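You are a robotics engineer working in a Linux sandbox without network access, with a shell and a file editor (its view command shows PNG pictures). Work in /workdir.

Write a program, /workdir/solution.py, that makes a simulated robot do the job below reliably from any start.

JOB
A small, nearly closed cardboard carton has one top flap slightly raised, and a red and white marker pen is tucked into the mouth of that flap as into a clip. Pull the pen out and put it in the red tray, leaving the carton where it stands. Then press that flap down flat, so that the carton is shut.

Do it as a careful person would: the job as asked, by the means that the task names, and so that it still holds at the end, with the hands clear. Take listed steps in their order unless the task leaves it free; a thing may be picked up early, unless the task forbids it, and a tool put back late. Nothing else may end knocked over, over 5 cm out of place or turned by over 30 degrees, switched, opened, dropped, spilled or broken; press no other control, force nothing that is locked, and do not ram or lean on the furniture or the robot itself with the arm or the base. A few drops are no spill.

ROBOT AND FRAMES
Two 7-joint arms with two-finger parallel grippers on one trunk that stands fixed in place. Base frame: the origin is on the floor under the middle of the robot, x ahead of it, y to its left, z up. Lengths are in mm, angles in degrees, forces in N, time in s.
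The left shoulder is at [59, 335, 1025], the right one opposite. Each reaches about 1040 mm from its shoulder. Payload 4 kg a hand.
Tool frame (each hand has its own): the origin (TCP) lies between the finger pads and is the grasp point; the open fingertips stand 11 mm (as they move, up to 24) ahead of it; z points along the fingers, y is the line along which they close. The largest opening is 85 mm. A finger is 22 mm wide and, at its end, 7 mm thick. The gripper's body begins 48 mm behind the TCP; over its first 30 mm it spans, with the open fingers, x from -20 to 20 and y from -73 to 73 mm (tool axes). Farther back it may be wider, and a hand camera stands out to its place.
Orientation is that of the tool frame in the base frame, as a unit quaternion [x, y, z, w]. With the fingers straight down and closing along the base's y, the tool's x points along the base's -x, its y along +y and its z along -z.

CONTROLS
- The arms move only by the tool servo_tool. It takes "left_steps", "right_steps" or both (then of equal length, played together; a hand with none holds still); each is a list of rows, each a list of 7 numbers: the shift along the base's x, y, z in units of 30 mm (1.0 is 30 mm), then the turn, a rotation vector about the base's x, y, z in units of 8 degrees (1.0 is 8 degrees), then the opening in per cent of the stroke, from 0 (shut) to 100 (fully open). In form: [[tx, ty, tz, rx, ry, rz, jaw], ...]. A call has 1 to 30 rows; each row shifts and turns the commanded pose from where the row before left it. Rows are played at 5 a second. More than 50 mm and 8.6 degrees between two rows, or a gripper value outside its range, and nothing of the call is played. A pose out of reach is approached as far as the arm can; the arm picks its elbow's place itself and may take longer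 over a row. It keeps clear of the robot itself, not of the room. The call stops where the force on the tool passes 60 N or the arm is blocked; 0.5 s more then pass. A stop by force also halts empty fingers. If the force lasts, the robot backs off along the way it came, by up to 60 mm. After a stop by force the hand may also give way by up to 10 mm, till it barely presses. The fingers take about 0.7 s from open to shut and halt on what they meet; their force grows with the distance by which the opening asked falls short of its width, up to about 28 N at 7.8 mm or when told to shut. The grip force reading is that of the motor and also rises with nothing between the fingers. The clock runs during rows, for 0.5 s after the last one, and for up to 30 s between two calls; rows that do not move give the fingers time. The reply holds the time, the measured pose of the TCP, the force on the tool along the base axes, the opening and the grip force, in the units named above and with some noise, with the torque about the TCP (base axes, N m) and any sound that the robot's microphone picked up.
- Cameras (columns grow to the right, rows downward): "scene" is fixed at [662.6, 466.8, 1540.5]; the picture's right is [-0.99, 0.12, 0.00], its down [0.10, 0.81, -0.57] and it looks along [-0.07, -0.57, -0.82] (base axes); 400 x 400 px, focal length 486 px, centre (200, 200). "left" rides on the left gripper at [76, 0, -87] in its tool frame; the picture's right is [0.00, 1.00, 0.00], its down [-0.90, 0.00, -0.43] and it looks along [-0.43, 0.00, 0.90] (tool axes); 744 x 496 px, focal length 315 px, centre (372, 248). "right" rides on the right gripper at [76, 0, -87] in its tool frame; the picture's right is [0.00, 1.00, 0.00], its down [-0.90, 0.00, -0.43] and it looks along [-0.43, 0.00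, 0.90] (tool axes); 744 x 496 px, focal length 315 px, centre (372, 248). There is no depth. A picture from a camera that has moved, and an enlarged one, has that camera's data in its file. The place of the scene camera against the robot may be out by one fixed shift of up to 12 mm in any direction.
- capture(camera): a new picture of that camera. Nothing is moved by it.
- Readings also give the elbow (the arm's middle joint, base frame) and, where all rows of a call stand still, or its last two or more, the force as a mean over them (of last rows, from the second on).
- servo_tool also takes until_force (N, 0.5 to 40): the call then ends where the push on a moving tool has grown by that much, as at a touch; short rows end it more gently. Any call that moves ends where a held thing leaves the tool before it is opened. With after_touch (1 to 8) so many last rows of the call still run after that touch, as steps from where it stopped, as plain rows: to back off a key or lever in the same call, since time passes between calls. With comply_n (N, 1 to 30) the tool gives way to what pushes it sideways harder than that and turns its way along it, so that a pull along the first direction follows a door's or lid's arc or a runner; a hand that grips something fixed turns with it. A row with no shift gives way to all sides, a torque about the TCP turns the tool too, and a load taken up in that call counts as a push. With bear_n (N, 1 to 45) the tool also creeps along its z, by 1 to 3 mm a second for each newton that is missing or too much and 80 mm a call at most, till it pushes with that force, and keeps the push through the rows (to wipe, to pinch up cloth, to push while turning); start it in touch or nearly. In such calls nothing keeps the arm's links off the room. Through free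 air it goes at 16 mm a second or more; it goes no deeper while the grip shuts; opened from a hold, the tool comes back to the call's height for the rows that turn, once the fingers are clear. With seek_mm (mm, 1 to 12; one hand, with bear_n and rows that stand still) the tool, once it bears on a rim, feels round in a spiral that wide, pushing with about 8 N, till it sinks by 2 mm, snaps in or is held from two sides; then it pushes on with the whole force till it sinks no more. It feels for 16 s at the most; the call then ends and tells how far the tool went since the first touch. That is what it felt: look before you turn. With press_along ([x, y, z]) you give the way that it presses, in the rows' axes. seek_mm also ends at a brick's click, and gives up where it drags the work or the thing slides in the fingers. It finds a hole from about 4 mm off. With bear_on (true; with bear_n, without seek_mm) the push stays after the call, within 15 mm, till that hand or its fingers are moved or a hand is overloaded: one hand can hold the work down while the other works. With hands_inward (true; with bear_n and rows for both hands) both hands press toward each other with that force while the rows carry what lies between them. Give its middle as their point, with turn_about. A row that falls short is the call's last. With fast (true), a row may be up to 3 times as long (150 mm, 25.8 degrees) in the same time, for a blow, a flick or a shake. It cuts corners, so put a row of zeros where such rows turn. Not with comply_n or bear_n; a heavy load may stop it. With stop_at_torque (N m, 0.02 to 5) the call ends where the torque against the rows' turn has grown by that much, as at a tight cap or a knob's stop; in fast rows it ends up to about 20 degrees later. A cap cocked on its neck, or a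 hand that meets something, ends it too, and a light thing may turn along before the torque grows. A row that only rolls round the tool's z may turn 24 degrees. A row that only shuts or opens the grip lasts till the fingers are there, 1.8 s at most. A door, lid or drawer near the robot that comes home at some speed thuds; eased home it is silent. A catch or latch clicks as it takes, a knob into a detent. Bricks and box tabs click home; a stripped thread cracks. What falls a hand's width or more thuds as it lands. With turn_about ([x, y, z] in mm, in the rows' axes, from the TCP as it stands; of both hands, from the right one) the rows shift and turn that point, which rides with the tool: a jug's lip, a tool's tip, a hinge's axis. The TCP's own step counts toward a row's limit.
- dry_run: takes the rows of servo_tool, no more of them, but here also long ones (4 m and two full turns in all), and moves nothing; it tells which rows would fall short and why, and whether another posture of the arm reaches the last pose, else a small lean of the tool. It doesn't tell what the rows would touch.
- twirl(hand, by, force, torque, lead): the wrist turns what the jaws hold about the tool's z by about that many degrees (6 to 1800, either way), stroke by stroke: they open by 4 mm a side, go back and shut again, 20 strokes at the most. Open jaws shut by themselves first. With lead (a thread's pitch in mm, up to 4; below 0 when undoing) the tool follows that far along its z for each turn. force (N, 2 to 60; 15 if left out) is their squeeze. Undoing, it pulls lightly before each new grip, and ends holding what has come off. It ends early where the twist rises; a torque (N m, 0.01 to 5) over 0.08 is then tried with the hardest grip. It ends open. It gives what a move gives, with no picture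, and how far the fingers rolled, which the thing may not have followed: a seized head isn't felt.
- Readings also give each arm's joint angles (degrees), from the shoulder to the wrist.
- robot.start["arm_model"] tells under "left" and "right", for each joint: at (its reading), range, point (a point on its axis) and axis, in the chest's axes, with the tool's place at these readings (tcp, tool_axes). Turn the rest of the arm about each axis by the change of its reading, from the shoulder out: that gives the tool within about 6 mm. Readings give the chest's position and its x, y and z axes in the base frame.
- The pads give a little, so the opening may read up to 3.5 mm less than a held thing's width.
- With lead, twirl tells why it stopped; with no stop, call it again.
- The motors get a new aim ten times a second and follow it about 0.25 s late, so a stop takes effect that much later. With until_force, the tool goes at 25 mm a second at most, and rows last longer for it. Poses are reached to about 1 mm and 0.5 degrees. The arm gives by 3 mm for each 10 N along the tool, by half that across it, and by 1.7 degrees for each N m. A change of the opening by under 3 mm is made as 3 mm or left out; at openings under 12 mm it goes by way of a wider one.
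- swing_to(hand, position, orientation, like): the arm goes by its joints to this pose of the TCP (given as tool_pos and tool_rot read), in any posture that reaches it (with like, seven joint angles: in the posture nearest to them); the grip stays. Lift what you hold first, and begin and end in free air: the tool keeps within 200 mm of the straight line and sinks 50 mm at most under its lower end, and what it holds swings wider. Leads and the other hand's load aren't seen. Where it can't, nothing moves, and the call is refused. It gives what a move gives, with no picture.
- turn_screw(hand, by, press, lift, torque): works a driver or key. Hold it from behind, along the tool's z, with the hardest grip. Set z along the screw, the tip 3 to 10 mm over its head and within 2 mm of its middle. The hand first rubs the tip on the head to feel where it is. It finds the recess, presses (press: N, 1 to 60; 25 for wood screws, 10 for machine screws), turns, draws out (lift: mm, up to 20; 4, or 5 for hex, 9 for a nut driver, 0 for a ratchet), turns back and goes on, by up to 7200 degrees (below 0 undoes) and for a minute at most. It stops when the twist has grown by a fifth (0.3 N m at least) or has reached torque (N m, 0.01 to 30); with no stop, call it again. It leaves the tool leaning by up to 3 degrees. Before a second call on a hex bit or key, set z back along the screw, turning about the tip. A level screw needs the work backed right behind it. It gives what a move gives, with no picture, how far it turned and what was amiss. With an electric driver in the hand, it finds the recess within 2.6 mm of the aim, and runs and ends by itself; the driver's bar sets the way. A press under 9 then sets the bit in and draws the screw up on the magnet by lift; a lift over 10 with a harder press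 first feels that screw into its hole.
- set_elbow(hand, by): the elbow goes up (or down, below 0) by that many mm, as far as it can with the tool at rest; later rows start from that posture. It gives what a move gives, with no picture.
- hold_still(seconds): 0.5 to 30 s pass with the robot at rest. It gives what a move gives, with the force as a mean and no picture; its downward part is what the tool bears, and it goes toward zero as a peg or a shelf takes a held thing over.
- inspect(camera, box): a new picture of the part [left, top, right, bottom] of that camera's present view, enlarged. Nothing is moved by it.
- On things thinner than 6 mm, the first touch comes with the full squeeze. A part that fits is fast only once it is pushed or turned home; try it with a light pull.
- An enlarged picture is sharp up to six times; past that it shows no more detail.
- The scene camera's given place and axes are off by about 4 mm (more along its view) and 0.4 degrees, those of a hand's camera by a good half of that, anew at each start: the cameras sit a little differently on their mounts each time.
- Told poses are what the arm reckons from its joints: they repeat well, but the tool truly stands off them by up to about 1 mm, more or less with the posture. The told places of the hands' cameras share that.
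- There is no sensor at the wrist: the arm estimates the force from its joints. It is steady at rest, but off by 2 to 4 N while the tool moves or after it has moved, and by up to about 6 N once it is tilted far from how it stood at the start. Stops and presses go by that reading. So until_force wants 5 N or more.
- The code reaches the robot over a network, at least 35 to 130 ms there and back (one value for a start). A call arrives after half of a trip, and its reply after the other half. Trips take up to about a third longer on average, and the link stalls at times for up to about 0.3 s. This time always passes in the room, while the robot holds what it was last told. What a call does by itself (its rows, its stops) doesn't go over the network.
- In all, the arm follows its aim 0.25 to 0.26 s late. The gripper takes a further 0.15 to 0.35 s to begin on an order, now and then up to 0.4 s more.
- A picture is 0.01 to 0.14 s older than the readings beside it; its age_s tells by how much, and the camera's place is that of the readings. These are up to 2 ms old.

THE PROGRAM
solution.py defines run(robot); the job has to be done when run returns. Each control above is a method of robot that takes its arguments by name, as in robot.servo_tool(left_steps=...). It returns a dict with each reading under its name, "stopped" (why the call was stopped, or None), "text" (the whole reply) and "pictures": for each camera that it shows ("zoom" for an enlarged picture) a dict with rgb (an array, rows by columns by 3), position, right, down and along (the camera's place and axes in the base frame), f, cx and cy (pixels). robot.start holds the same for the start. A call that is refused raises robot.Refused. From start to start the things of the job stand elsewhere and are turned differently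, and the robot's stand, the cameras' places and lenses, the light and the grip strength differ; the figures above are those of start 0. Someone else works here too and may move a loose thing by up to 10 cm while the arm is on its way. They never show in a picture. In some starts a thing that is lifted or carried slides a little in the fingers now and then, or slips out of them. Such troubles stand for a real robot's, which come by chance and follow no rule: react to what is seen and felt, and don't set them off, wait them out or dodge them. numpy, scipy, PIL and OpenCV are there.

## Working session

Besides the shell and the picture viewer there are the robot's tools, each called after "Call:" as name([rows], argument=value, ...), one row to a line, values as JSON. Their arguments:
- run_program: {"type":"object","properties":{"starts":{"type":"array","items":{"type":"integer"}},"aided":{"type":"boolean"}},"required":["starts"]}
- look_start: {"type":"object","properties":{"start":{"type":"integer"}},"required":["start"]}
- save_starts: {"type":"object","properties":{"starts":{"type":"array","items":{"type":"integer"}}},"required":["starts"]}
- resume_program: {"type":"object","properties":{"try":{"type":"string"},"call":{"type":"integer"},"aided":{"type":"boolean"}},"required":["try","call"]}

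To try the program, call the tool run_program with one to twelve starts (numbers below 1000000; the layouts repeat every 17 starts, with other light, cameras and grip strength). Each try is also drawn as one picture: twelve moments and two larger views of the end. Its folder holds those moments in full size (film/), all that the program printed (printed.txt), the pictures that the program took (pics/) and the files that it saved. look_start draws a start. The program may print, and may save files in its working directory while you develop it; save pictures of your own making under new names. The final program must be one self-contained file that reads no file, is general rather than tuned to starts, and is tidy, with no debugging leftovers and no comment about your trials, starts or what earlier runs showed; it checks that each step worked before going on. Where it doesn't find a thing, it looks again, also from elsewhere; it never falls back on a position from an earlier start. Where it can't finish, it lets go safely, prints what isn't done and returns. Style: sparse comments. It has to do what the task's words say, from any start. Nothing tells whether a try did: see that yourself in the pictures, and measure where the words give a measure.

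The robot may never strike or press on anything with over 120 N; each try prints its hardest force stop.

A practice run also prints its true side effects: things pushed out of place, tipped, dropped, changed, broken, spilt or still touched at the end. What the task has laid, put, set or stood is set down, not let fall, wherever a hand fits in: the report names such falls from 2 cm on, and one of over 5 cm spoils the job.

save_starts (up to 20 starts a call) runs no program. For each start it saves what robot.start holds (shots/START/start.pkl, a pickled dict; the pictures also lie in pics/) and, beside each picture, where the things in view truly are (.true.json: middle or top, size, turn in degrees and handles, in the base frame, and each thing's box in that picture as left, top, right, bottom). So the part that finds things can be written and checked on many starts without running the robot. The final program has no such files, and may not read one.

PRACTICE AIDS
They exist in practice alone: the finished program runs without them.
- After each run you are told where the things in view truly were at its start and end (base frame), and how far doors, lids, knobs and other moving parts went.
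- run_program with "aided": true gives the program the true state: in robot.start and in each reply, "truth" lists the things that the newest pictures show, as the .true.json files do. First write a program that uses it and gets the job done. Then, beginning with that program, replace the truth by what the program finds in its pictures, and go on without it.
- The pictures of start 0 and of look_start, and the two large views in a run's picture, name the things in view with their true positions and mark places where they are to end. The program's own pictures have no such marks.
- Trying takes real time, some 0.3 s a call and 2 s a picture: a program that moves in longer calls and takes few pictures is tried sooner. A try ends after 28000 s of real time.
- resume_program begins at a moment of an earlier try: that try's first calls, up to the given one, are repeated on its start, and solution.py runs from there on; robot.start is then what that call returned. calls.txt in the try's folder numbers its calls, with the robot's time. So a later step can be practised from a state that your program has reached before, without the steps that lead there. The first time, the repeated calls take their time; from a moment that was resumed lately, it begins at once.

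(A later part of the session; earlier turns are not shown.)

```bash
cd /workdir && ls && cat build.sh && ./build.sh && wc -l clean.py && cat p1_head.py p2_vision.py
```

```text
__pycache__
build.sh
clean.py
dev.py
f1.py
fault.py
lib.py
loadlogs.py
m.png
mont.py
motion.py
p1_head.py
p2_vision.py
p3_search.py
p4_arms.py
p5_plan.py
p6_job.py
pics
runs
shots
solution.py
start0
t_cam.py
t_col.py
t_dim.py
t_fing.py
t_fit.py
t_mask.py
t_plan.py
t_res.py
t_search.py
#!/bin/bash
cd /workdir; cat p1_head.py p2_vision.py p3_search.py p4_arms.py p5_plan.py p6_job.py > clean.py
cp clean.py solution.py; for f in "$@"; do cat $f >> solution.py; done; python -m py_compile solution.py
834 clean.py
"""Pull the marker pen out of the carton's flap, set it in the red tray, press the flap shut."""
import itertools

import cv2
import numpy as np
from scipy.optimize import least_squares
from scipy.spatial.transform import Rotation as Rot

# Lengths are in mm, angles in degrees. A thing's pose is [x, y, z, heading, pitch]:
# the pen's middle with x from cap to tail, or the middle of the tray's or the carton's foot,
# with x along the long side and, on the carton, y toward the raised flap's hinge.
PEN_HALF, PEN_RADIUS, PEN_BALANCE = 67.5, 8.5, -2.0
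TRAY = np.array([80.0, 55.0, 30.0])
TRAY_WALL, TRAY_CORNER = 3.0, 12.0
CARTON = np.array([69.5, 46.0, 56.0])
FLAP_WIDTH, FLAP_RISE = 45.0, 25.0
TABLE_GUESS = 780.0

HANDS = ("left", "right")
UP = np.array([0.0, 0.0, 1.0])


def unit(v):
    return v / np.linalg.norm(v, axis=-1, keepdims=True)


def wrap(angle):
    return (angle + 180.0) % 360.0 - 180.0


def grid(*axes):
    return np.array(list(itertools.product(*axes)), float)


def axes_of(pose):
    heading, pitch = np.radians(pose[..., 3]), np.radians(pose[..., 4])
    ch, sh, cp, sp = np.cos(heading), np.sin(heading), np.cos(pitch), np.sin(pitch)
    entries = [ch * cp, -sh, ch * sp, sh * cp, ch, sh * sp, -sp, 0 * sp, cp]
    return np.stack(entries, -1).reshape(pose.shape[:-1] + (3, 3))


def to_base(pose, points):
    return pose[..., None, :3] + points @ np.swapaxes(axes_of(pose), -1, -2)


def to_local(pose, points):
    return (points - pose[:3]) @ axes_of(pose)


def tip_reach(width):
    return 24.0 - 13.0 * ((width - 10.0) / 75.0) ** 2


def finger_sections(width):
    """Corners of cross-sections through each finger, from its tip back to the palm (tool axes)."""
    tip, w = tip_reach(width), width / 2
    rows = [(tip, 11, w, w + 7.5), (tip - 5, 11, w, w + 9), (tip - 10, 11, w, w + 12),
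            (tip - 17, 11, w, w + 13), (tip - 24, 11, w, w + 14), (tip - 31, 12, w, w + 15),
            (tip - 38, 19, w, w + 19), (tip - 46, 19, w - 1, w + 25),
            (-48, 20, 0.9 * w, 48 + 0.6 * w), (-53, 21, 0.8 * w, 50 + 0.55 * w), (-54, 21, 0, 50 + 0.55 * w),
            (-78, 35, 0, 73)]
    return np.array([[[(a * x, side * y, z) for a in (-1, 1) for y in (inner, outer)]
                      for z, x, inner, outer in rows] for side in (-1, 1)], float)


class View:
    """One picture, its camera, and maps of how red, brown, white, dark and light each pixel is."""

    def __init__(self, picture, eye_shift=0.0):
        self.eye = np.array(picture["position"], float) + eye_shift
        self.axes = np.array([picture["right"], picture["down"], picture["along"]], float)
        self.f, self.centre = picture["f"], np.array([picture["cx"], picture["cy"]], float) - 0.5
        rgb = cv2.GaussianBlur(np.asarray(picture["rgb"], np.float32), (0, 0), 0.8)
        some = rgb[::4, ::4].reshape(-1, 3)
        top = some.max(1)
        grey = (np.ptp(some, axis=1) < 0.3 * top) & (top > np.percentile(top, 45))
        r, g, b = cv2.split(rgb / np.median(some[grey] if grey.any() else some, axis=0))
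        total = r + g + b + 0.05
        rg, gb = (r - g) / total, (g - b) / total
        ramp = lambda v, low, high: np.clip((v - low) / (high - low), 0, 1)
        self.maps = {
            "red": ramp(rg - np.maximum(gb, 0), 0.03, 0.2),
            "brown": ramp(gb, 0.02, 0.08) * ramp(rg - gb, 0.16, 0.06),
            "white": ramp(b, 0.3, 0.65) * ramp(np.abs(r - b) / total, 0.12, 0.06),
            "dark": ramp(total / 3, 0.65, 0.25),
            "light": total / 3,
        }
        self.hidden = np.zeros(r.shape, np.uint8)
        self.hidden[[0, -1]] = self.hidden[:, [0, -1]] = 1

    def depth(self, points):
        return (points - self.eye) @ self.axes[2]

    def project(self, points):
        c = (points - self.eye) @ self.axes.T
        return self.centre + self.f * c[..., :2] / np.maximum(c[..., 2:], 1.0)

    def hide_gripper(self, p, R, width):
        for finger in finger_sections(width) @ R.T + p:
            for part in np.concatenate([finger[:-1], finger[1:]], axis=1):
                if self.depth(part).min() > 5:
                    hull = cv2.convexHull(self.project(part).round().astype(np.int32))
                    cv2.fillConvexPoly(self.hidden, hull, 1)
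                    cv2.polylines(self.hidden, [hull], True, 1, 3)

    def sample(self, colour, pixels):
        """Map values at the nearest pixels; NaN where the view is blocked."""
        u, v = np.moveaxis(np.clip(pixels + 0.5, 0, np.array(self.hidden.shape[::-1]) - 1).astype(int), -1, 0)
        return np.where(self.hidden[v, u], np.nan, self.maps[colour][v, u])

    def edge_offsets(self, colours, pixels, normals, span):
        """Pixels to go along each normal to where its colour ends; NaN where it doesn't clearly."""
        steps = np.arange(-np.ceil(span) - 3, np.ceil(span) + 3.1, 0.5)
        lines = (pixels[:, None] + steps[:, None] * normals[:, None]).astype(np.float32)
        values = np.zeros(lines.shape[:2])
        for colour in set(colours):
            rows = np.array(colours) == colour
            values[rows] = cv2.remap(self.maps[colour], lines[rows], None, cv2.INTER_LINEAR)
        values += 0 * self.sample("red", lines)
        total = np.lib.stride_tricks.sliding_window_view(values, 6, axis=1).mean(-1)
        drop = np.nan_to_num(total[:, :-7] - total[:, 7:], nan=-1.0)
        offsets = steps[6:-6]
        best = (drop - 0.25 * np.abs(offsets) / offsets[-1]).argmax(1)
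        peak = drop.max(1)
        weight = np.clip(drop - 0.7 * drop[np.arange(len(best)), best, None], 0, None)
        weight *= np.abs(offsets - offsets[best, None]) <= 2
        found = (weight @ offsets) / (weight.sum(1) + 1e-9)
        return np.where(peak > 0.4, found, np.nan)


def hull_edges(view, pose, corners, colour, count=72):
    """Points along a convex thing's silhouette, with their outward normals in the picture."""
    pixels = view.project(to_base(pose, corners))
    order = cv2.convexHull(pixels.astype(np.float32), returnPoints=False)[:, 0]
    a, b = order, np.roll(order, -1)
    sides = pixels[b] - pixels[a]
    ends = np.cumsum(np.linalg.norm(sides, axis=1))
    at = (np.arange(count) + 0.5) / count * ends[-1]
    i = np.searchsorted(ends, at)
    left = ((ends[i] - at) / np.linalg.norm(sides[i], axis=1))[:, None]
    return corners[a[i]] * left + corners[b[i]] * (1 - left), unit(sides[i, ::-1] * [1, -1]), [colour] * count


def tray_edges(view, pose):
    turn = np.radians(np.arange(16) * 22.5 + 11.25)
    ring = np.c_[np.cos(turn), np.sin(turn)]
    ring = np.sign(ring) * (TRAY[:2] - TRAY_CORNER) + ring * (TRAY_CORNER + 0.6)
    return hull_edges(view, pose, np.vstack([np.c_[ring, np.full(16, z)] for z in (0, TRAY[2])]), "red")


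def carton_edges(view, pose, rise=FLAP_RISE):
    box = grid((-1, 1), (-1, 1), (0, 1)) * (CARTON - [0.3, 0.5, 1.5])
    lip = [flap_point(FLAP_WIDTH - short, rise) + [end * (CARTON[0] - inset), 0, -1]
           for short, inset in ((8, 2), (1, 8)) for end in (-1, 1)]
    return hull_edges(view, pose, np.vstack([box, lip]), "brown")


def flap_point(from_hinge, rise):
    rise = np.radians(rise)
    return np.array([0, CARTON[1] - from_hinge * np.cos(rise), CARTON[2] + from_hinge * np.sin(rise)])


def pen_edges(view, pose):
    eye = to_local(pose, view.eye)
    x = np.array([1.0, 0, 0])
    front = unit(eye * [0, 1, 1])
    side = np.cross(x, front)
    marks = [(t * x + s * r * side, s * side, colour) for s in (-1, 1)
             for ts, r, colour in (((-56, -42, -28), 9.8, "red"), (range(-14, 56, 7), 8.6, "white"))
             for t in ts]
    for angle in np.radians([-30, -15, 0, 15, 30]):
        out = np.cos(angle) * front + np.sin(angle) * side
        for t, way, colour in ((-20.3, 1, "red"), (-19.1, -1, "white"), (59.2, 1, "white"), (59.2, -1, "red")):
            marks.append((t * x + PEN_RADIUS * out, way * x, colour))
        for way, r in ((-1, 6.2), (1, 7.8)):
            facing = np.clip((way * eye[0] - PEN_HALF) / 10, -1, 1)
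            marks.append((way * PEN_HALF * x + r * (out - (1 + facing) * (out @ front) * front), way * x, "red"))
    points, outward, colours = zip(*marks)
    points, outward = np.array(points), np.array(outward)
    here = view.project(to_base(pose, points))
    along = unit(view.project(to_base(pose, points + x)) - here)
    across = along[:, ::-1] * [1, -1]
    normals = np.where(np.abs(outward[:, :1]) > 0.5, along, across)
    sign = np.sign(((view.project(to_base(pose, points + outward)) - here) * normals).sum(1))
    return points, normals * sign[:, None], colours


def fit(views, edges, pose, slack, spans=(8, 6, 4, 2.5, 2)):
    """Pull a thing's outline onto the edges seen. Slack is how far each part of the pose may be off.

    Returns the pose and, for the best view, the share of the outline in sight that lies on an edge.
    """
    guess, pose, slack = pose, pose.copy(), np.array(slack, float)
    for span in spans:
        matches = []
        for view in views:
            points, normals, colours = edges(view, pose)
            pixels = view.project(to_base(pose, points))
            scale = view.f / max(view.depth(pose[:3]), 40.0)
            offsets = view.edge_offsets(colours, pixels, normals, max(span * scale, 2.0))
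            ok = np.isfinite(offsets)
            in_sight = max(np.isfinite(view.sample("red", pixels)).sum(), 0.45 * len(ok))
            matches.append((view, points[ok], normals[ok], pixels[ok] + offsets[ok, None] * normals[ok],
                            1 + 0.3 * scale, in_sight))

        def misses(q):
            return [((view.project(to_base(q, points)) - seen) * normals).sum(1) / noise
                    for view, points, normals, seen, noise, _ in matches]

        pose = least_squares(lambda q: np.concatenate([*misses(q), (q - guess) / slack]), pose,
                             loss="cauchy", f_scale=span / 2, max_nfev=8).x
    return pose, max((np.abs(m) < 1.3).sum() / match[-1] for m, match in zip(misses(pose), matches))


def camera_shift(picture, p, R, width):
    """How far a hand's camera sits off its told place (tool axes), from where the fingertips show."""
    tip, points, outward = tip_reach(width), [], []
    for y in (-width / 2, width / 2):
        points += [(x, y, tip) for x in np.linspace(-8, 8, 8)] + [(-11, y, tip - z) for z in np.linspace(4, 33, 10)]
        outward += [(0, 0, 1)] * 8 + [(-1, 0, 0)] * 10
    points, outward = np.array(points) @ R.T, np.array(outward) @ R.T
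    view = View(picture)
    here = view.project(p + points)
    normals = unit(view.project(p + points + np.cross(outward, R[:, 1])) - here)[:, ::-1] * [1, -1]
    normals *= np.sign(((view.project(p + points + outward) - here) * normals).sum(1))[:, None]
    pose, share = fit([view], lambda *_: (points, normals, ["dark"] * len(points)),
                      np.r_[p, 0, 0], (8, 8, 8, 0.01, 0.01), spans=(6, 5, 3, 2, 1))
    return (p - pose[:3]) @ R, share
```

```bash
cd /workdir && cat p3_search.py p4_arms.py p5_plan.py
```

```text
def agreement(views, poses, colour, wanted, points):
    """Per pose, how well the views show (or lack) a colour at some points of the thing."""
    seen = np.array([view.sample(colour, view.project(to_base(poses, points))) for view in views])
    seen = seen if wanted else 1 - seen
    return (np.nansum(seen, axis=(0, -1)) + 0.05) / (np.isfinite(seen).sum(axis=(0, -1)) + 0.1)


def search(views, poses, musts, hints, count=4):
    """The best distinct poses that pass all probes in musts; those in hints only rank them."""
    score = np.zeros(len(poses))
    for probe in musts:
        value = agreement(views, poses, *probe)
        poses, score = poses[value > 0.4], (score + value)[value > 0.4]
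    for probe in hints:
        score += 0.5 * agreement(views, poses, *probe)
    best = []
    while len(poses) and len(best) < count:
        best.append(poses[score.argmax()])
        other = (np.linalg.norm(poses - best[-1], axis=1) > 15)
        poses, score = poses[other], score[other]
    return best


def cells(views, colour, centre, radius, z, step):
    """Places at height z around a centre that show a colour."""
    span = np.arange(-radius, radius + 1, step)
    places = np.stack(np.meshgrid(centre[0] + span, centre[1] + span, [z], [0], [0]), -1).reshape(-1, 5)
    return places[agreement(views, places, colour, True, np.zeros((1, 3))) > 0.55]


def turned(places, headings, pitch=0.0):
    return (places[:, None] + grid([0], [0], [0], headings, [pitch])).reshape(-1, 5)


PEN_PROBES = [("white", True, grid([-13], [0], [6])), ("red", True, grid([63.5], [-4, 4], [5])),
              ("white", True, grid([53], [0], [6])), ("white", True, grid([0, 12, 42], [-3, 3], [6])),
              ("red", True, grid([-26, -43], [-4, 4], [5])), ("red", True, grid([-61], [-3, 3], [4]))]
PEN_HINTS = [("red", False, grid([-75, 75], [0], [0])), ("red", False, grid([-55, -30], [-14, 14], [0])),
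             ("white", False, grid([-10, 20, 50], [-13, 13], [0]))]


def pen_guesses(views, centre, radius, table, headings):
    guesses = []
    lies = [(z, 0) for z in (10, 39, 65)] + [(z, way * pitch) for z, pitch in ((24, 12), (38, 24)) for way in (-1, 1)]
    for z, pitch in lies:
        caps = cells(views, "red", centre, radius, table + z + 43 * np.sin(np.radians(pitch)), 4)
        poses = turned(caps, headings, pitch)
        poses[:, :3] += 43 * axes_of(poses)[..., 0]
        guesses += search(views, poses, PEN_PROBES, PEN_HINTS, 2)
    return search(views, np.array(guesses).reshape(-1, 5), PEN_PROBES, PEN_HINTS)


def box_guesses(views, colour, size, centre, radius, table, headings):
    a, b, z = size[0], size[1], 0.75 * size[2]
    poses = turned(cells(views, colour, centre, radius, table + z, 6), headings) - [0, 0, z, 0, 0]
    inside = [(colour, True, grid([x * (a - 10)], [y * (b - 10)], [z])) for x, y in grid((-1, 1), (-1, 1))]
    rims = [grid([end * (a + 14)], [-30, 0, 30], [z]) for end in (-1, 1)]
    rims += [grid([-50, 0, 50], [side * (b + 14)], [z]) for side in (-1, 1)]
    edge = np.vstack([grid([-a + 4, a - 4], [-30, 0, 30], [z]), grid([-50, 0, 50], [-b + 4, b - 4], [z])])
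    return search(views, poses, inside, [(colour, False, rim) for rim in rims] + [(colour, True, edge)] * 2)


class Setback(Exception):
    """A step went wrong; look again and retry."""


class GiveUp(Exception):
    """The job cannot go on."""


def attitude(stance):
    """Tool axes for a stance [x, y, z, lean about x, lean about y, heading]."""
    zero = 0 * stance[..., :1]
    lean = Rot.from_rotvec(np.concatenate([stance[..., 3:5], zero], -1), degrees=True)
    return (lean * Rot.from_euler("xz", np.concatenate([zero + 180, stance[..., 5:]], -1), degrees=True)).as_matrix()


def facing(p, heading, lean):
    """Stance with the camera toward the heading and the fingers leaning that way."""
    return np.r_[p, lean * np.sin(np.radians(heading)), -lean * np.cos(np.radians(heading)), heading]


class Arms:
    WRIST_BACK, WRIST_REACH, WRIST_TWIST = 309.0, 726.0, 150.0

    def __init__(self, robot):
        self.robot, self.now = robot, robot.start
        self.opening = {h: self.width(h) for h in HANDS}
        self.shoulder, self.spin = {}, {}
        for h in HANDS:
            model = robot.start["arm_model"][h]
            self.shoulder[h] = self.now["chest position"] + np.dot(model["point"][1], self.now["chest axes"])
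            self.spin[h] = np.sign(np.dot(model["axis"][6], model["tool_axes"][2]))

    def pose(self, h):
        return np.array(self.now[h + "_tool_pos"], float), Rot.from_quat(self.now[h + "_tool_rot"]).as_matrix()

    def width(self, h):
        return float(self.now[h + "_grip_width"])

    def holds_pen(self, h):
        return self.opening[h] == 0 and 10 < self.width(h) < 24

    def bearing(self, h, p):
        d = p[..., :3] - self.shoulder[h]
        return np.degrees(np.arctan2(d[..., 1], d[..., 0]))

    def stance(self, h, p, R, twist=0.0):
        """A pose as a stance, its heading counted so that the last joint never has to wrap."""
        axis = np.cross(-UP, R[..., 2])
        sine = np.linalg.norm(axis, axis=-1, keepdims=True)
        lean = axis / np.maximum(sine, 1e-9) * np.arctan2(sine, -R[..., 2:, 2])
        x = Rot.from_rotvec(-lean).apply(R[..., 0])
        middle = self.bearing(h, p) + twist
        heading = middle + wrap(np.degrees(np.arctan2(x[..., 1], x[..., 0])) - middle)
        return np.concatenate([p, np.degrees(lean[..., :2]), heading[..., None]], -1)

    def here(self, h):
        return self.stance(h, *self.pose(h), -self.spin[h] * self.now[h + "_joint angles"][6])

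    def spare_reach(self, h, p, R):
        wrist = np.linalg.norm(p - self.WRIST_BACK * R[..., 2] - self.shoulder[h], axis=-1)
        twist = np.abs(self.stance(h, p, R)[..., 5] - self.bearing(h, p))
        return np.minimum(self.WRIST_REACH - wrist, self.WRIST_TWIST - twist)

    def play(self, h, rows, **guard):
        for i in range(0, len(rows), 30):
            steps = [[*map(float, row), min(self.opening[h] / 0.85, 100.0)] for row in rows[i:i + 30]]
            self.now = self.robot.servo_tool(**{h + "_steps": steps}, **guard)
            if self.now["stopped"]:
                return

    def follow(self, h, path, step=40.0, slack=4.0, **guard):
        """Go through a list of stances; raise Setback on ending over slack from the last."""
        at, rows = self.here(h), []
        for goal in path:
            d = goal - at
            if rows and np.abs(d).max() < 0.01:
                continue
            n = int(max(np.linalg.norm(d[:3]) / step, np.linalg.norm(d[3:]) / 7.0)) + 1
            R = attitude(np.linspace(at, goal, n + 1))
            turns = Rot.from_matrix(R[1:] @ np.swapaxes(R[:-1], 1, 2)).as_rotvec(degrees=True)
            rows += [np.r_[d[:3] / n / 30, turn / 8] for turn in turns]
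            at = goal
        self.play(h, rows, **guard)
        if np.linalg.norm(self.here(h) - at) > slack:
            raise Setback(f"the {h} hand stopped short ({self.now['stopped'] or 'out of reach'})")

    def shift(self, h, by, **options):
        self.follow(h, [self.here(h) + np.r_[by, 0, 0, 0]], **options)

    def set_opening(self, h, opening):
        self.opening[h] = opening
        self.play(h, [np.zeros(6)])


# A hold is [place along the pen, depth behind the fingertips, slant toward the tail, flip, roll about the pen].
CAP_HOLDS = grid(range(-72, -55), (8, 10, 12), [32], [0], range(-32, 33, 4))
HANDOVER_HOLDS = grid([PEN_BALANCE], range(7, 13), [-25], [0], range(-36, 37, 3))
LOOSE_HOLDS = grid(PEN_BALANCE + np.array([-7, 0, 7]), (3, 4, 5, 6, 7, 9, 12), range(-40, 41, 10), (0, 180), range(-35, 36, 5))
WIDE_OPEN, GRASP_OPENING, RELEASE_OPENING = 85.0, 36.0, 28.0
PEN_POINTS = grid(np.linspace(-PEN_HALF, PEN_HALF, 19), (-1, 0, 1), (-1, 0, 1))
PEN_POINTS[:, 1:] *= 9.0 / np.maximum(np.linalg.norm(PEN_POINTS[:, 1:], axis=1, keepdims=True), 1)


def hand_poses(pen, holds):
    axes = axes_of(pen)
    angles = np.stack([holds[..., 4], 180 - holds[..., 2], holds[..., 3]], -1)
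    R = axes @ Rot.from_euler("XYZ", angles, degrees=True).as_matrix()
    return pen[..., :3] + holds[..., :1] * axes[..., 0] - (tip_reach(17) - holds[..., 1:2]) * R[..., 2], R


def held_pen(p, R, hold):
    """The pen's pose for a hand pose and a hold."""
    offset, turn = hand_poses(np.zeros(5), hold)
    axes = R @ turn.T
    x = axes[:, 0]
    return np.r_[p - axes @ offset, np.degrees([np.arctan2(x[1], x[0]), -np.arcsin(x[2])])]


def hand_points(p, R, opening):
    """Points on the gripper, its camera and its wrist, with the fingers both open and on the pen."""
    corners = finger_sections(opening).reshape(-1, 2, 2, 3)
    tips = np.vstack([finger_sections(width)[:, 0] for width in (opening, min(opening, 17))]).reshape(-1, 2, 2, 3)
    points = [np.linspace(corners[:, 0], corners[:, 1], 3), np.linspace(tips[:, 0], tips[:, 1], 9),
              grid((55, 100), (-25, 25), (-75, -125)), grid((-40, 40), (-40, 40), (-110, -160))]
    return p[..., None, :] + np.vstack([part.reshape(-1, 3) for part in points]) @ np.swapaxes(R, -1, -2)


def outside(*gaps):
    """Signed distance to a solid, from the distances to its faces."""
    gaps = np.array(gaps)
    return np.linalg.norm(np.maximum(gaps, 0), axis=0) + np.minimum(gaps.max(0), 0)


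def beyond_tray(x, y):
    return outside(np.abs(x) - TRAY[0] + TRAY_CORNER, np.abs(y) - TRAY[1] + TRAY_CORNER) - TRAY_CORNER


def clearance(points, carton, tray):
    """Least distance of each set of points from the table, the carton, its raised flap and the tray."""
    x, y, z = np.moveaxis(to_local(carton, points), -1, 0)
    rise = np.radians(FLAP_RISE)
    over_flap = (y - CARTON[1]) * np.sin(rise) + (z - CARTON[2]) * np.cos(rise)
    gaps = [z + max(carton[2] - tray[2], 0),
            outside(np.abs(x) - CARTON[0], np.abs(y) - CARTON[1], z - CARTON[2]),
            outside(np.abs(x) - CARTON[0] + 1, flap_point(FLAP_WIDTH, FLAP_RISE)[1] - y, y - CARTON[1], over_flap)]
    x, y, z = np.moveaxis(to_local(tray, points), -1, 0)
    beyond = beyond_tray(x, y)
    gaps += [outside(np.abs(beyond + TRAY_WALL / 2) - TRAY_WALL / 2, z - TRAY[2]), outside(beyond, z - TRAY_WALL)]
    return np.min(gaps, axis=(0, -1))
```

```bash
cd /workdir && cat p6_job.py
```

```text
SIDE = {"left": 1, "right": -1}
OTHER = {"left": "right", "right": "left"}
VIEWPOINTS = [(700, 215, 1010), (590, 160, 1050), (700, 360, 1080), (770, 160, 1060)]
PARKING = (520, 330, 1080)
WORKSPACE = np.array([750.0, 0.0]), 600.0
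FLAT, TILTED = (25, 25, 25, 25, 0.01), (25, 25, 25, 25, 10)
WIDE_SPANS = (14, 10, 6, 4, 2.5, 2)
TOUCH = 8.0
SHUT_SEAM = 1.3


class Job:
    def __init__(self, robot):
        self.robot, self.arms = robot, Arms(robot)
        self.eye_shifts = {h: [] for h in HANDS}
        self.views, self.viewed_at = [], None
        self.pen = self.tray = self.carton = self.carrier = self.hold = None
        self.to_do = ["the pen is not in the tray", "the flap is not shut"]

    # Seeing

    def calibrate(self, h, picture):
        shift, share = camera_shift(picture, *self.arms.pose(h), self.arms.width(h))
        if share > 0.75:
            self.eye_shifts[h].append(shift)

    def view(self, h, picture):
        view = View(picture, self.arms.pose(h)[1] @ np.median(self.eye_shifts[h] or [np.zeros(3)], axis=0))
        for hand in HANDS:
            view.hide_gripper(*self.arms.pose(hand), self.arms.width(hand))
        return view

    def look(self):
        """Both hand cameras' views, taken anew whenever an arm has moved."""
        if self.viewed_at is not self.arms.now:
            self.views, self.viewed_at = [], self.arms.now
            for h in HANDS:
                picture = self.robot.capture(camera=h)["pictures"][h]
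                if self.arms.width(h) > 80 and len(self.eye_shifts[h]) < 3:
                    self.calibrate(h, picture)
                self.views.append(self.view(h, picture))
        return self.views

    def locate(self, name, edges, slack, guesses, least):
        """Follow a thing from where it last was, or else search for it; tell whether it was seen."""
        last = getattr(self, name)
        fits = [] if last is None else [fit(self.look(), edges, last, slack, WIDE_SPANS)]
        if not fits or fits[0][1] < 0.8:
            fits += [fit(self.look(), edges, guess, slack, WIDE_SPANS) for guess in guesses()]
        pose, share = max(fits, key=lambda f: f[1] - 0.003 * abs(f[0][4]), default=(None, 0))
        if share >= least:
            setattr(self, name, pose)
        return share >= least

    def table(self):
        return TABLE_GUESS if self.tray is None else self.tray[2]

    def see_tray(self):
        guesses = lambda: box_guesses(self.look(), "red", TRAY, *WORKSPACE, self.table(), range(0, 180, 6))
        return self.locate("tray", tray_edges, FLAT, guesses, 0.65)

    def see_carton(self):
        first = self.carton is None
        near, radius = (self.pen, 50) if first else (self.carton, 130)
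        headings = near[3] + np.arange(-36, 37, 6)
        guesses = lambda: box_guesses(self.look(), "brown", CARTON, near, radius, self.table(), headings)
        seen = self.locate("carton", carton_edges, FLAT, guesses, 0.55)
        # The tucked pen lies on the flat flap, so the raised one's hinge is across from it.
        if seen and first and to_local(self.carton, self.pen[:3])[1] > 0:
            self.carton[3] += 180
        return seen

    def see_pen(self):
        nearby = lambda: pen_guesses(self.look(), self.pen, 100, self.table(), self.pen[3] + np.arange(-60, 61, 4))
        anywhere = lambda: pen_guesses(self.look(), *WORKSPACE, self.table(), np.arange(0, 360, 4))
        return (self.pen is not None and self.locate("pen", pen_edges, TILTED, nearby, 0.55)
                or self.locate("pen", pen_edges, TILTED, anywhere, 0.5))

    def find(self, name):
        """See a thing from where the hands are, or else from one viewpoint after another."""
        see = {"pen": self.see_pen, "tray": self.see_tray, "carton": self.see_carton}[name]
        if see():
            return
        for viewpoint in VIEWPOINTS:
            self.spread(viewpoint)
            if see():
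                return
        raise GiveUp(f"the {name} is nowhere in sight")

    def survey(self):
        for h in HANDS:
            self.calibrate(h, self.robot.start["pictures"][h])
        self.spread(VIEWPOINTS[0])
        for name in ("tray", "pen", "carton"):
            self.find(name)

    # Moving

    def clearance(self, points):
        return clearance(points, self.carton, self.tray)

    def travel(self, h, goal, opening=None):
        """Go to a stance, rising on the way no more than it takes to clear the carton and the tray."""
        start = self.arms.here(h)
        path = np.linspace(start, goal, int(np.linalg.norm(goal - start) / 25) + 2)
        if h != self.carrier and opening is not None:
            self.arms.opening[h] = opening
        lifts = np.zeros(len(path))
        if self.carton is not None:
            R = attitude(path)
            points = hand_points(path[:, :3], R, max(self.arms.width(h), self.arms.opening[h]))
            if h == self.carrier:
                pens = [held_pen(*pose, self.hold) for pose in zip(path[:, :3], R)]
                points = np.concatenate([points, to_base(np.array(pens), PEN_POINTS)], axis=1)
            for _ in range(20):
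                lifts += 6 * (self.clearance(points + lifts[:, None, None] * UP) < 10)
        path[:, 2] += np.lib.stride_tricks.sliding_window_view(np.pad(lifts, 1), 3).max(1)
        self.arms.follow(h, [*path, goal])

    def station(self, h, place):
        self.travel(h, facing(np.multiply(place, (1, SIDE[h], 1)), 0, 30), WIDE_OPEN)

    def spread(self, place):
        """Send the hands to a viewpoint and its mirror image, the one farther out first."""
        for h in sorted(HANDS, key=lambda h: -SIDE[h] * self.arms.pose(h)[0][1]):
            self.station(h, place)

    def watch(self, h, thing, heading):
        way = np.array([np.cos(np.radians(heading)), np.sin(np.radians(heading)), 0])
        self.travel(h, facing(thing[:3] - 95 * way + 145 * UP, heading, 38), WIDE_OPEN)

    def let_go(self, h):
        self.arms.set_opening(h, max(RELEASE_OPENING, self.arms.opening[h]))
        if h == self.carrier:
            self.carrier = None
        self.arms.shift(h, -50 * self.arms.pose(h)[1][:, 2], step=20, slack=np.inf)

    def recover(self):
        """After a setback, draw back every hand that isn't carrying the pen."""
        if self.carrier and not self.arms.holds_pen(self.carrier):
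            self.carrier = None
        for h in HANDS:
            if h != self.carrier and self.arms.opening[h] < WIDE_OPEN:
                self.let_go(h)

    def withdraw(self):
        if self.carrier:
            down = (self.table() - self.arms.pose(self.carrier)[0][2]) * UP
            self.arms.shift(self.carrier, down, step=5, slack=np.inf, until_force=TOUCH)
            self.carrier = None
        self.recover()
        for h in HANDS:
            self.arms.shift(h, 40 * UP, slack=np.inf)

    # Planning

    def rate_holds(self, h, pen, holds):
        """Deep, upright holds with room and reach to spare score high; impossible ones score -inf."""
        p, R = hand_poses(pen, holds)
        reach = np.minimum(self.arms.spare_reach(h, p, R), self.arms.spare_reach(h, p + 30 * UP, R))
        ok = (reach > 0) & (R[:, 2, 2] < -0.55)
        room = np.zeros(len(holds))
        room[ok] = self.clearance(hand_points(p[ok], R[ok], GRASP_OPENING))
        lean = np.degrees(np.arccos(np.minimum(-R[:, 2, 2], 1)))
        score = holds[:, 1] - 0.3 * np.abs(holds[:, 0] - PEN_BALANCE) - 0.05 * lean + R[:, 2, 0]
        return np.where(room > 1.2, score + 0.8 * np.minimum(room, 4.5) + 0.08 * np.minimum(reach, 15), -np.inf)

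    def best_hold(self, h, pen, holds):
        score = self.rate_holds(h, pen, holds)
        return holds[score.argmax()] if np.isfinite(score.max()) else None

    def plan_release(self, h, hold, spots):
        """Best score and hand pose for laying the pen flat on one of the spots."""
        rolls = np.arange(-35, 36, 5)
        pens, holds = np.repeat(spots, len(rolls), axis=0), np.tile(hold, (len(spots) * len(rolls), 1))
        holds[:, 4] = np.tile(rolls, len(spots))
        p, R = hand_poses(pens, holds)
        points = np.concatenate([hand_points(p, R, RELEASE_OPENING), to_base(pens, PEN_POINTS)], axis=1)
        lift = pens[:, 2] + 2.0 - points[..., 2].min(1)
        p = p + lift[:, None] * UP
        reach = np.minimum(self.arms.spare_reach(h, p, R), self.arms.spare_reach(h, p + 45 * UP, R))
        room = np.zeros(len(p))
        room[reach > 0] = self.clearance((points + (lift[:, None, None] + 9) * UP)[reach > 0])
        turn = np.abs(self.arms.stance(h, p, R)[:, 5] - self.arms.here(h)[5])
        score = np.minimum(room, 9) - 0.7 * lift + 0.15 * np.minimum(reach, 15) - 0.015 * turn
        score[room < 4] = -np.inf
        return score.max(), p[score.argmax()], R[score.argmax()]

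    def tray_spots(self):
        return turned(self.tray[None] + [0, 0, TRAY_WALL, 0, 0], grid((0, 180), range(-30, 31, 6)).sum(1))

    def table_spots(self):
        """Places on the table between the carton and the tray, where the other hand can take over."""
        return turned(np.linspace(self.carton, self.tray, 7)[2:-2] * [1, 1, 1, 0, 0], range(0, 360, 20))

    # Moving the pen

    def stand_off(self, h, pen, hold):
        p, R = hand_poses(pen, hold)
        self.travel(h, self.arms.stance(h, p - 65 * R[:, 2], R), GRASP_OPENING)

    def grasp(self, h, holds):
        """From the stand-off, measure the pen afresh and close the hand on it."""
        pen, share = fit(self.look(), pen_edges, self.pen, TILTED, WIDE_SPANS)
        if share < 0.5 or np.linalg.norm(pen - self.pen) > 20:
            raise Setback("the pen is not where it was")
        self.pen = pen
        hold = self.best_hold(h, self.pen, holds)
        if hold is None:
            raise Setback("there is no room to grip the pen")
        p, R = hand_poses(self.pen, hold)
        self.arms.follow(h, [self.arms.stance(h, p - back * R[:, 2], R) for back in (45, 20)], step=20)
        self.arms.follow(h, [self.arms.stance(h, p, R)], step=5, until_force=TOUCH)
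        self.arms.set_opening(h, 0)
        if not self.arms.holds_pen(h):
            raise Setback("the fingers missed the pen")
        return hold

    def drawn_out(self):
        """The pen's poses when pulled out onto the flat flap and then tilted up on its tail."""
        sideways = min(-0.62 * CARTON[1] - to_local(self.carton, self.pen[:3])[1], 0)
        flat = self.pen + np.r_[sideways * axes_of(self.carton)[:, 1] + UP, 0, 0]
        poses = flat + np.outer((0, 6, 12, 18), [0, 0, 0, 0, 1])
        poses[:, :3] += (axes_of(flat) - axes_of(poses)) @ [PEN_HALF, 0, -PEN_RADIUS]
        return poses

    def pull_out(self):
        """Pull the pen out by its overhanging cap and offer its middle to the other hand, if that can be done."""
        giver = "right" if axes_of(self.pen)[1, 0] > 0 else "left"
        taker, raised = OTHER[giver], self.drawn_out()[-1]
        holds = CAP_HOLDS[self.arms.spare_reach(giver, *hand_poses(raised, CAP_HOLDS)) > 0]
        give = self.best_hold(giver, self.pen, holds) if len(holds) else None
        take = self.best_hold(taker, raised, HANDOVER_HOLDS)
        tucked = to_local(self.carton, self.pen[:3])[1] > -18
        if give is None or (take is None and not tucked):
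            return False
        self.stand_off(giver, self.pen, give)
        if take is not None:
            self.stand_off(taker, raised, take)
        self.see_carton()
        give = self.grasp(giver, holds)
        poses = self.drawn_out()
        path = [self.arms.stance(giver, *hand_poses(pose, give)) for pose in poses]
        self.arms.follow(giver, path[:1], step=5, until_force=2 * TOUCH)
        try:
            if take is not None:
                self.arms.follow(giver, path[1:], step=15)
                self.pen = poses[-1]
                hold = self.grasp(taker, HANDOVER_HOLDS)
                if not self.arms.holds_pen(giver):
                    raise Setback("the pen slipped during the hand-over")
                self.hold, self.carrier = hold, taker
        except Setback:
            self.let_go(taker)
            if self.arms.holds_pen(giver):
                self.arms.follow(giver, path[-2::-1], step=5, slack=np.inf, until_force=TOUCH)
            self.pen = poses[0]
            raise
        self.let_go(giver)
        return True

    def pick_up(self):
        """Take a loose pen by its middle, if possible in a way that also reaches into the tray."""
        options = []
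        for h in HANDS:
            score = self.rate_holds(h, self.pen, LOOSE_HOLDS)
            for kind in np.unique(LOOSE_HOLDS[np.isfinite(score), 2:4], axis=0):
                alike = (LOOSE_HOLDS[:, 2:4] == kind).all(1)
                best = np.where(alike, score, -np.inf).argmax()
                release = self.plan_release(h, LOOSE_HOLDS[best], self.tray_spots())[0]
                options.append((score[best] + 0.3 * max(release, -50), h, LOOSE_HOLDS[best], LOOSE_HOLDS[alike]))
        if not options:
            raise Setback("neither hand can get at the pen")
        _, h, hold, holds = max(options, key=lambda option: option[0])
        self.station(OTHER[h], PARKING)
        self.stand_off(h, self.pen, hold)
        self.hold, self.carrier = self.grasp(h, holds), h

    def take_pen(self):
        x, y, z = to_local(self.carton, self.pen[:3])
        on_carton = abs(x) < CARTON[0] and abs(y) < CARTON[1] and z > CARTON[2]
        lengthwise = abs(np.sin(np.radians(self.pen[3] - self.carton[3]))) < 0.2
        if not (on_carton and lengthwise and self.pull_out()):
            self.pick_up()

    def deliver(self):
        """Carry the pen low, see the tray afresh from above it, and set the pen down."""
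        h = self.carrier
        for approach in range(4):
            score, p, R = self.plan_release(h, self.hold, self.tray_spots())
            if score == -np.inf:
                score, p, R = self.plan_release(h, self.hold, self.table_spots())
            if score == -np.inf:
                raise GiveUp("the tray is out of reach")
            hover = self.arms.stance(h, p + (TRAY[2] + 9) * UP, R)
            if approach and np.linalg.norm(hover - self.arms.here(h)) < 20:
                break
            self.travel(h, hover)
            self.find("tray")
        else:
            raise Setback("the hand did not settle over the tray")
        if not self.arms.holds_pen(h):
            raise Setback("the pen slipped out of the fingers")
        self.arms.follow(h, [hover, self.arms.stance(h, p + 12 * UP, R)], step=15)
        self.arms.follow(h, [self.arms.stance(h, p, R)], step=3, slack=7, until_force=TOUCH)
        self.pen = held_pen(*self.arms.pose(h), self.hold)
        self.let_go(h)
        self.watch(h, self.pen, self.arms.bearing(h, self.pen) / 2)

    def pen_in_tray(self):
        x, y, z = to_local(self.tray, to_base(self.pen, grid((-60, 60), [0], [0]))).T
        return bool((beyond_tray(x, y) < -TRAY_WALL).all() and (z < TRAY[2]).all())

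    def move_pen(self):
        if self.carrier is None:
            self.find("tray")
            self.find("pen")
            if self.pen_in_tray():
                return True
            self.see_carton()
            self.take_pen()
        if self.carrier:
            self.deliver()
        return False

    # Shutting the flap

    def seam_width(self, h):
        """Width of the dark band between the top flaps, which a raised flap shows from the front."""
        top = to_base(self.carton, grid((-70, 70), (-46, 46), CARTON[2:]))
        view = self.look()[HANDS.index(h)]
        pixels = np.clip(view.project(top), 0, view.hidden.shape[::-1])
        box = [int(v) for v in (*pixels.min(0), *pixels.max(0))]
        view = self.view(h, self.robot.inspect(camera=h, box=box)["pictures"]["zoom"])
        across = np.arange(-30, 35, 0.2)
        points = to_base(self.carton, grid(range(-20, 21, 2), across, CARTON[2:]))
        light = view.sample("light", view.project(points)).reshape(-1, len(across))
        if np.isnan(light).mean() > 0.1:
            raise Setback("the seam is out of sight")
        dark = light < 0.7 * np.nanmedian(light, axis=1, keepdims=True)
        return 0.2 * np.median(dark.sum(1))

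    def press_flap(self, h):
        spot = to_base(self.carton, flap_point(0.7 * FLAP_WIDTH, 0)[None])[0]
        for lean in range(15, 51, 5):
            R = attitude(facing(spot, self.carton[3] + 90, lean))
            p = spot - R @ [-11, 0, tip_reach(0)]
            if self.arms.spare_reach(h, p + 50 * UP, R) > 8:
                break
        self.travel(h, self.arms.stance(h, p + 45 * UP, R), 0)
        self.arms.follow(h, [self.arms.stance(h, p + 22 * UP, R)], step=15)
        self.arms.follow(h, [self.arms.stance(h, p - 8 * UP, R)], step=1.5, slack=14, until_force=TOUCH)
        self.arms.play(h, [np.zeros(6)] * 3)
        self.arms.shift(h, 45 * UP, step=10)

    def shut_flap(self):
        h = min(HANDS, key=lambda h: np.linalg.norm(self.carton[:3] - self.arms.shoulder[h]))
        self.station(OTHER[h], PARKING)
        self.watch(h, self.carton, wrap(self.carton[3] + 90))
        before = self.carton
        self.find("carton")
        if np.linalg.norm(self.carton - before) > 20:
            return False
        if self.seam_width(h) < SHUT_SEAM:
            return True
        self.press_flap(h)
        return False

    def persist(self, step, tries):
        """Repeat a look-then-act step until it finds its part of the job done."""
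        for _ in range(tries):
            try:
                if step():
                    self.to_do.pop(0)
                    return
            except Setback as setback:
                print(f"Trying again: {setback}.")
                self.recover()
        raise GiveUp("too many tries failed")


def run(robot):
    job = Job(robot)
    try:
        job.survey()
        job.persist(job.move_pen, 12)
        job.persist(job.shut_flap, 6)
        print("Done: the pen is in the tray and the flap is shut.")
    except (GiveUp, Setback, robot.Refused) as reason:
        print(f"Not done: {' and '.join(job.to_do)}, because {reason}.")
    job.withdraw()
```

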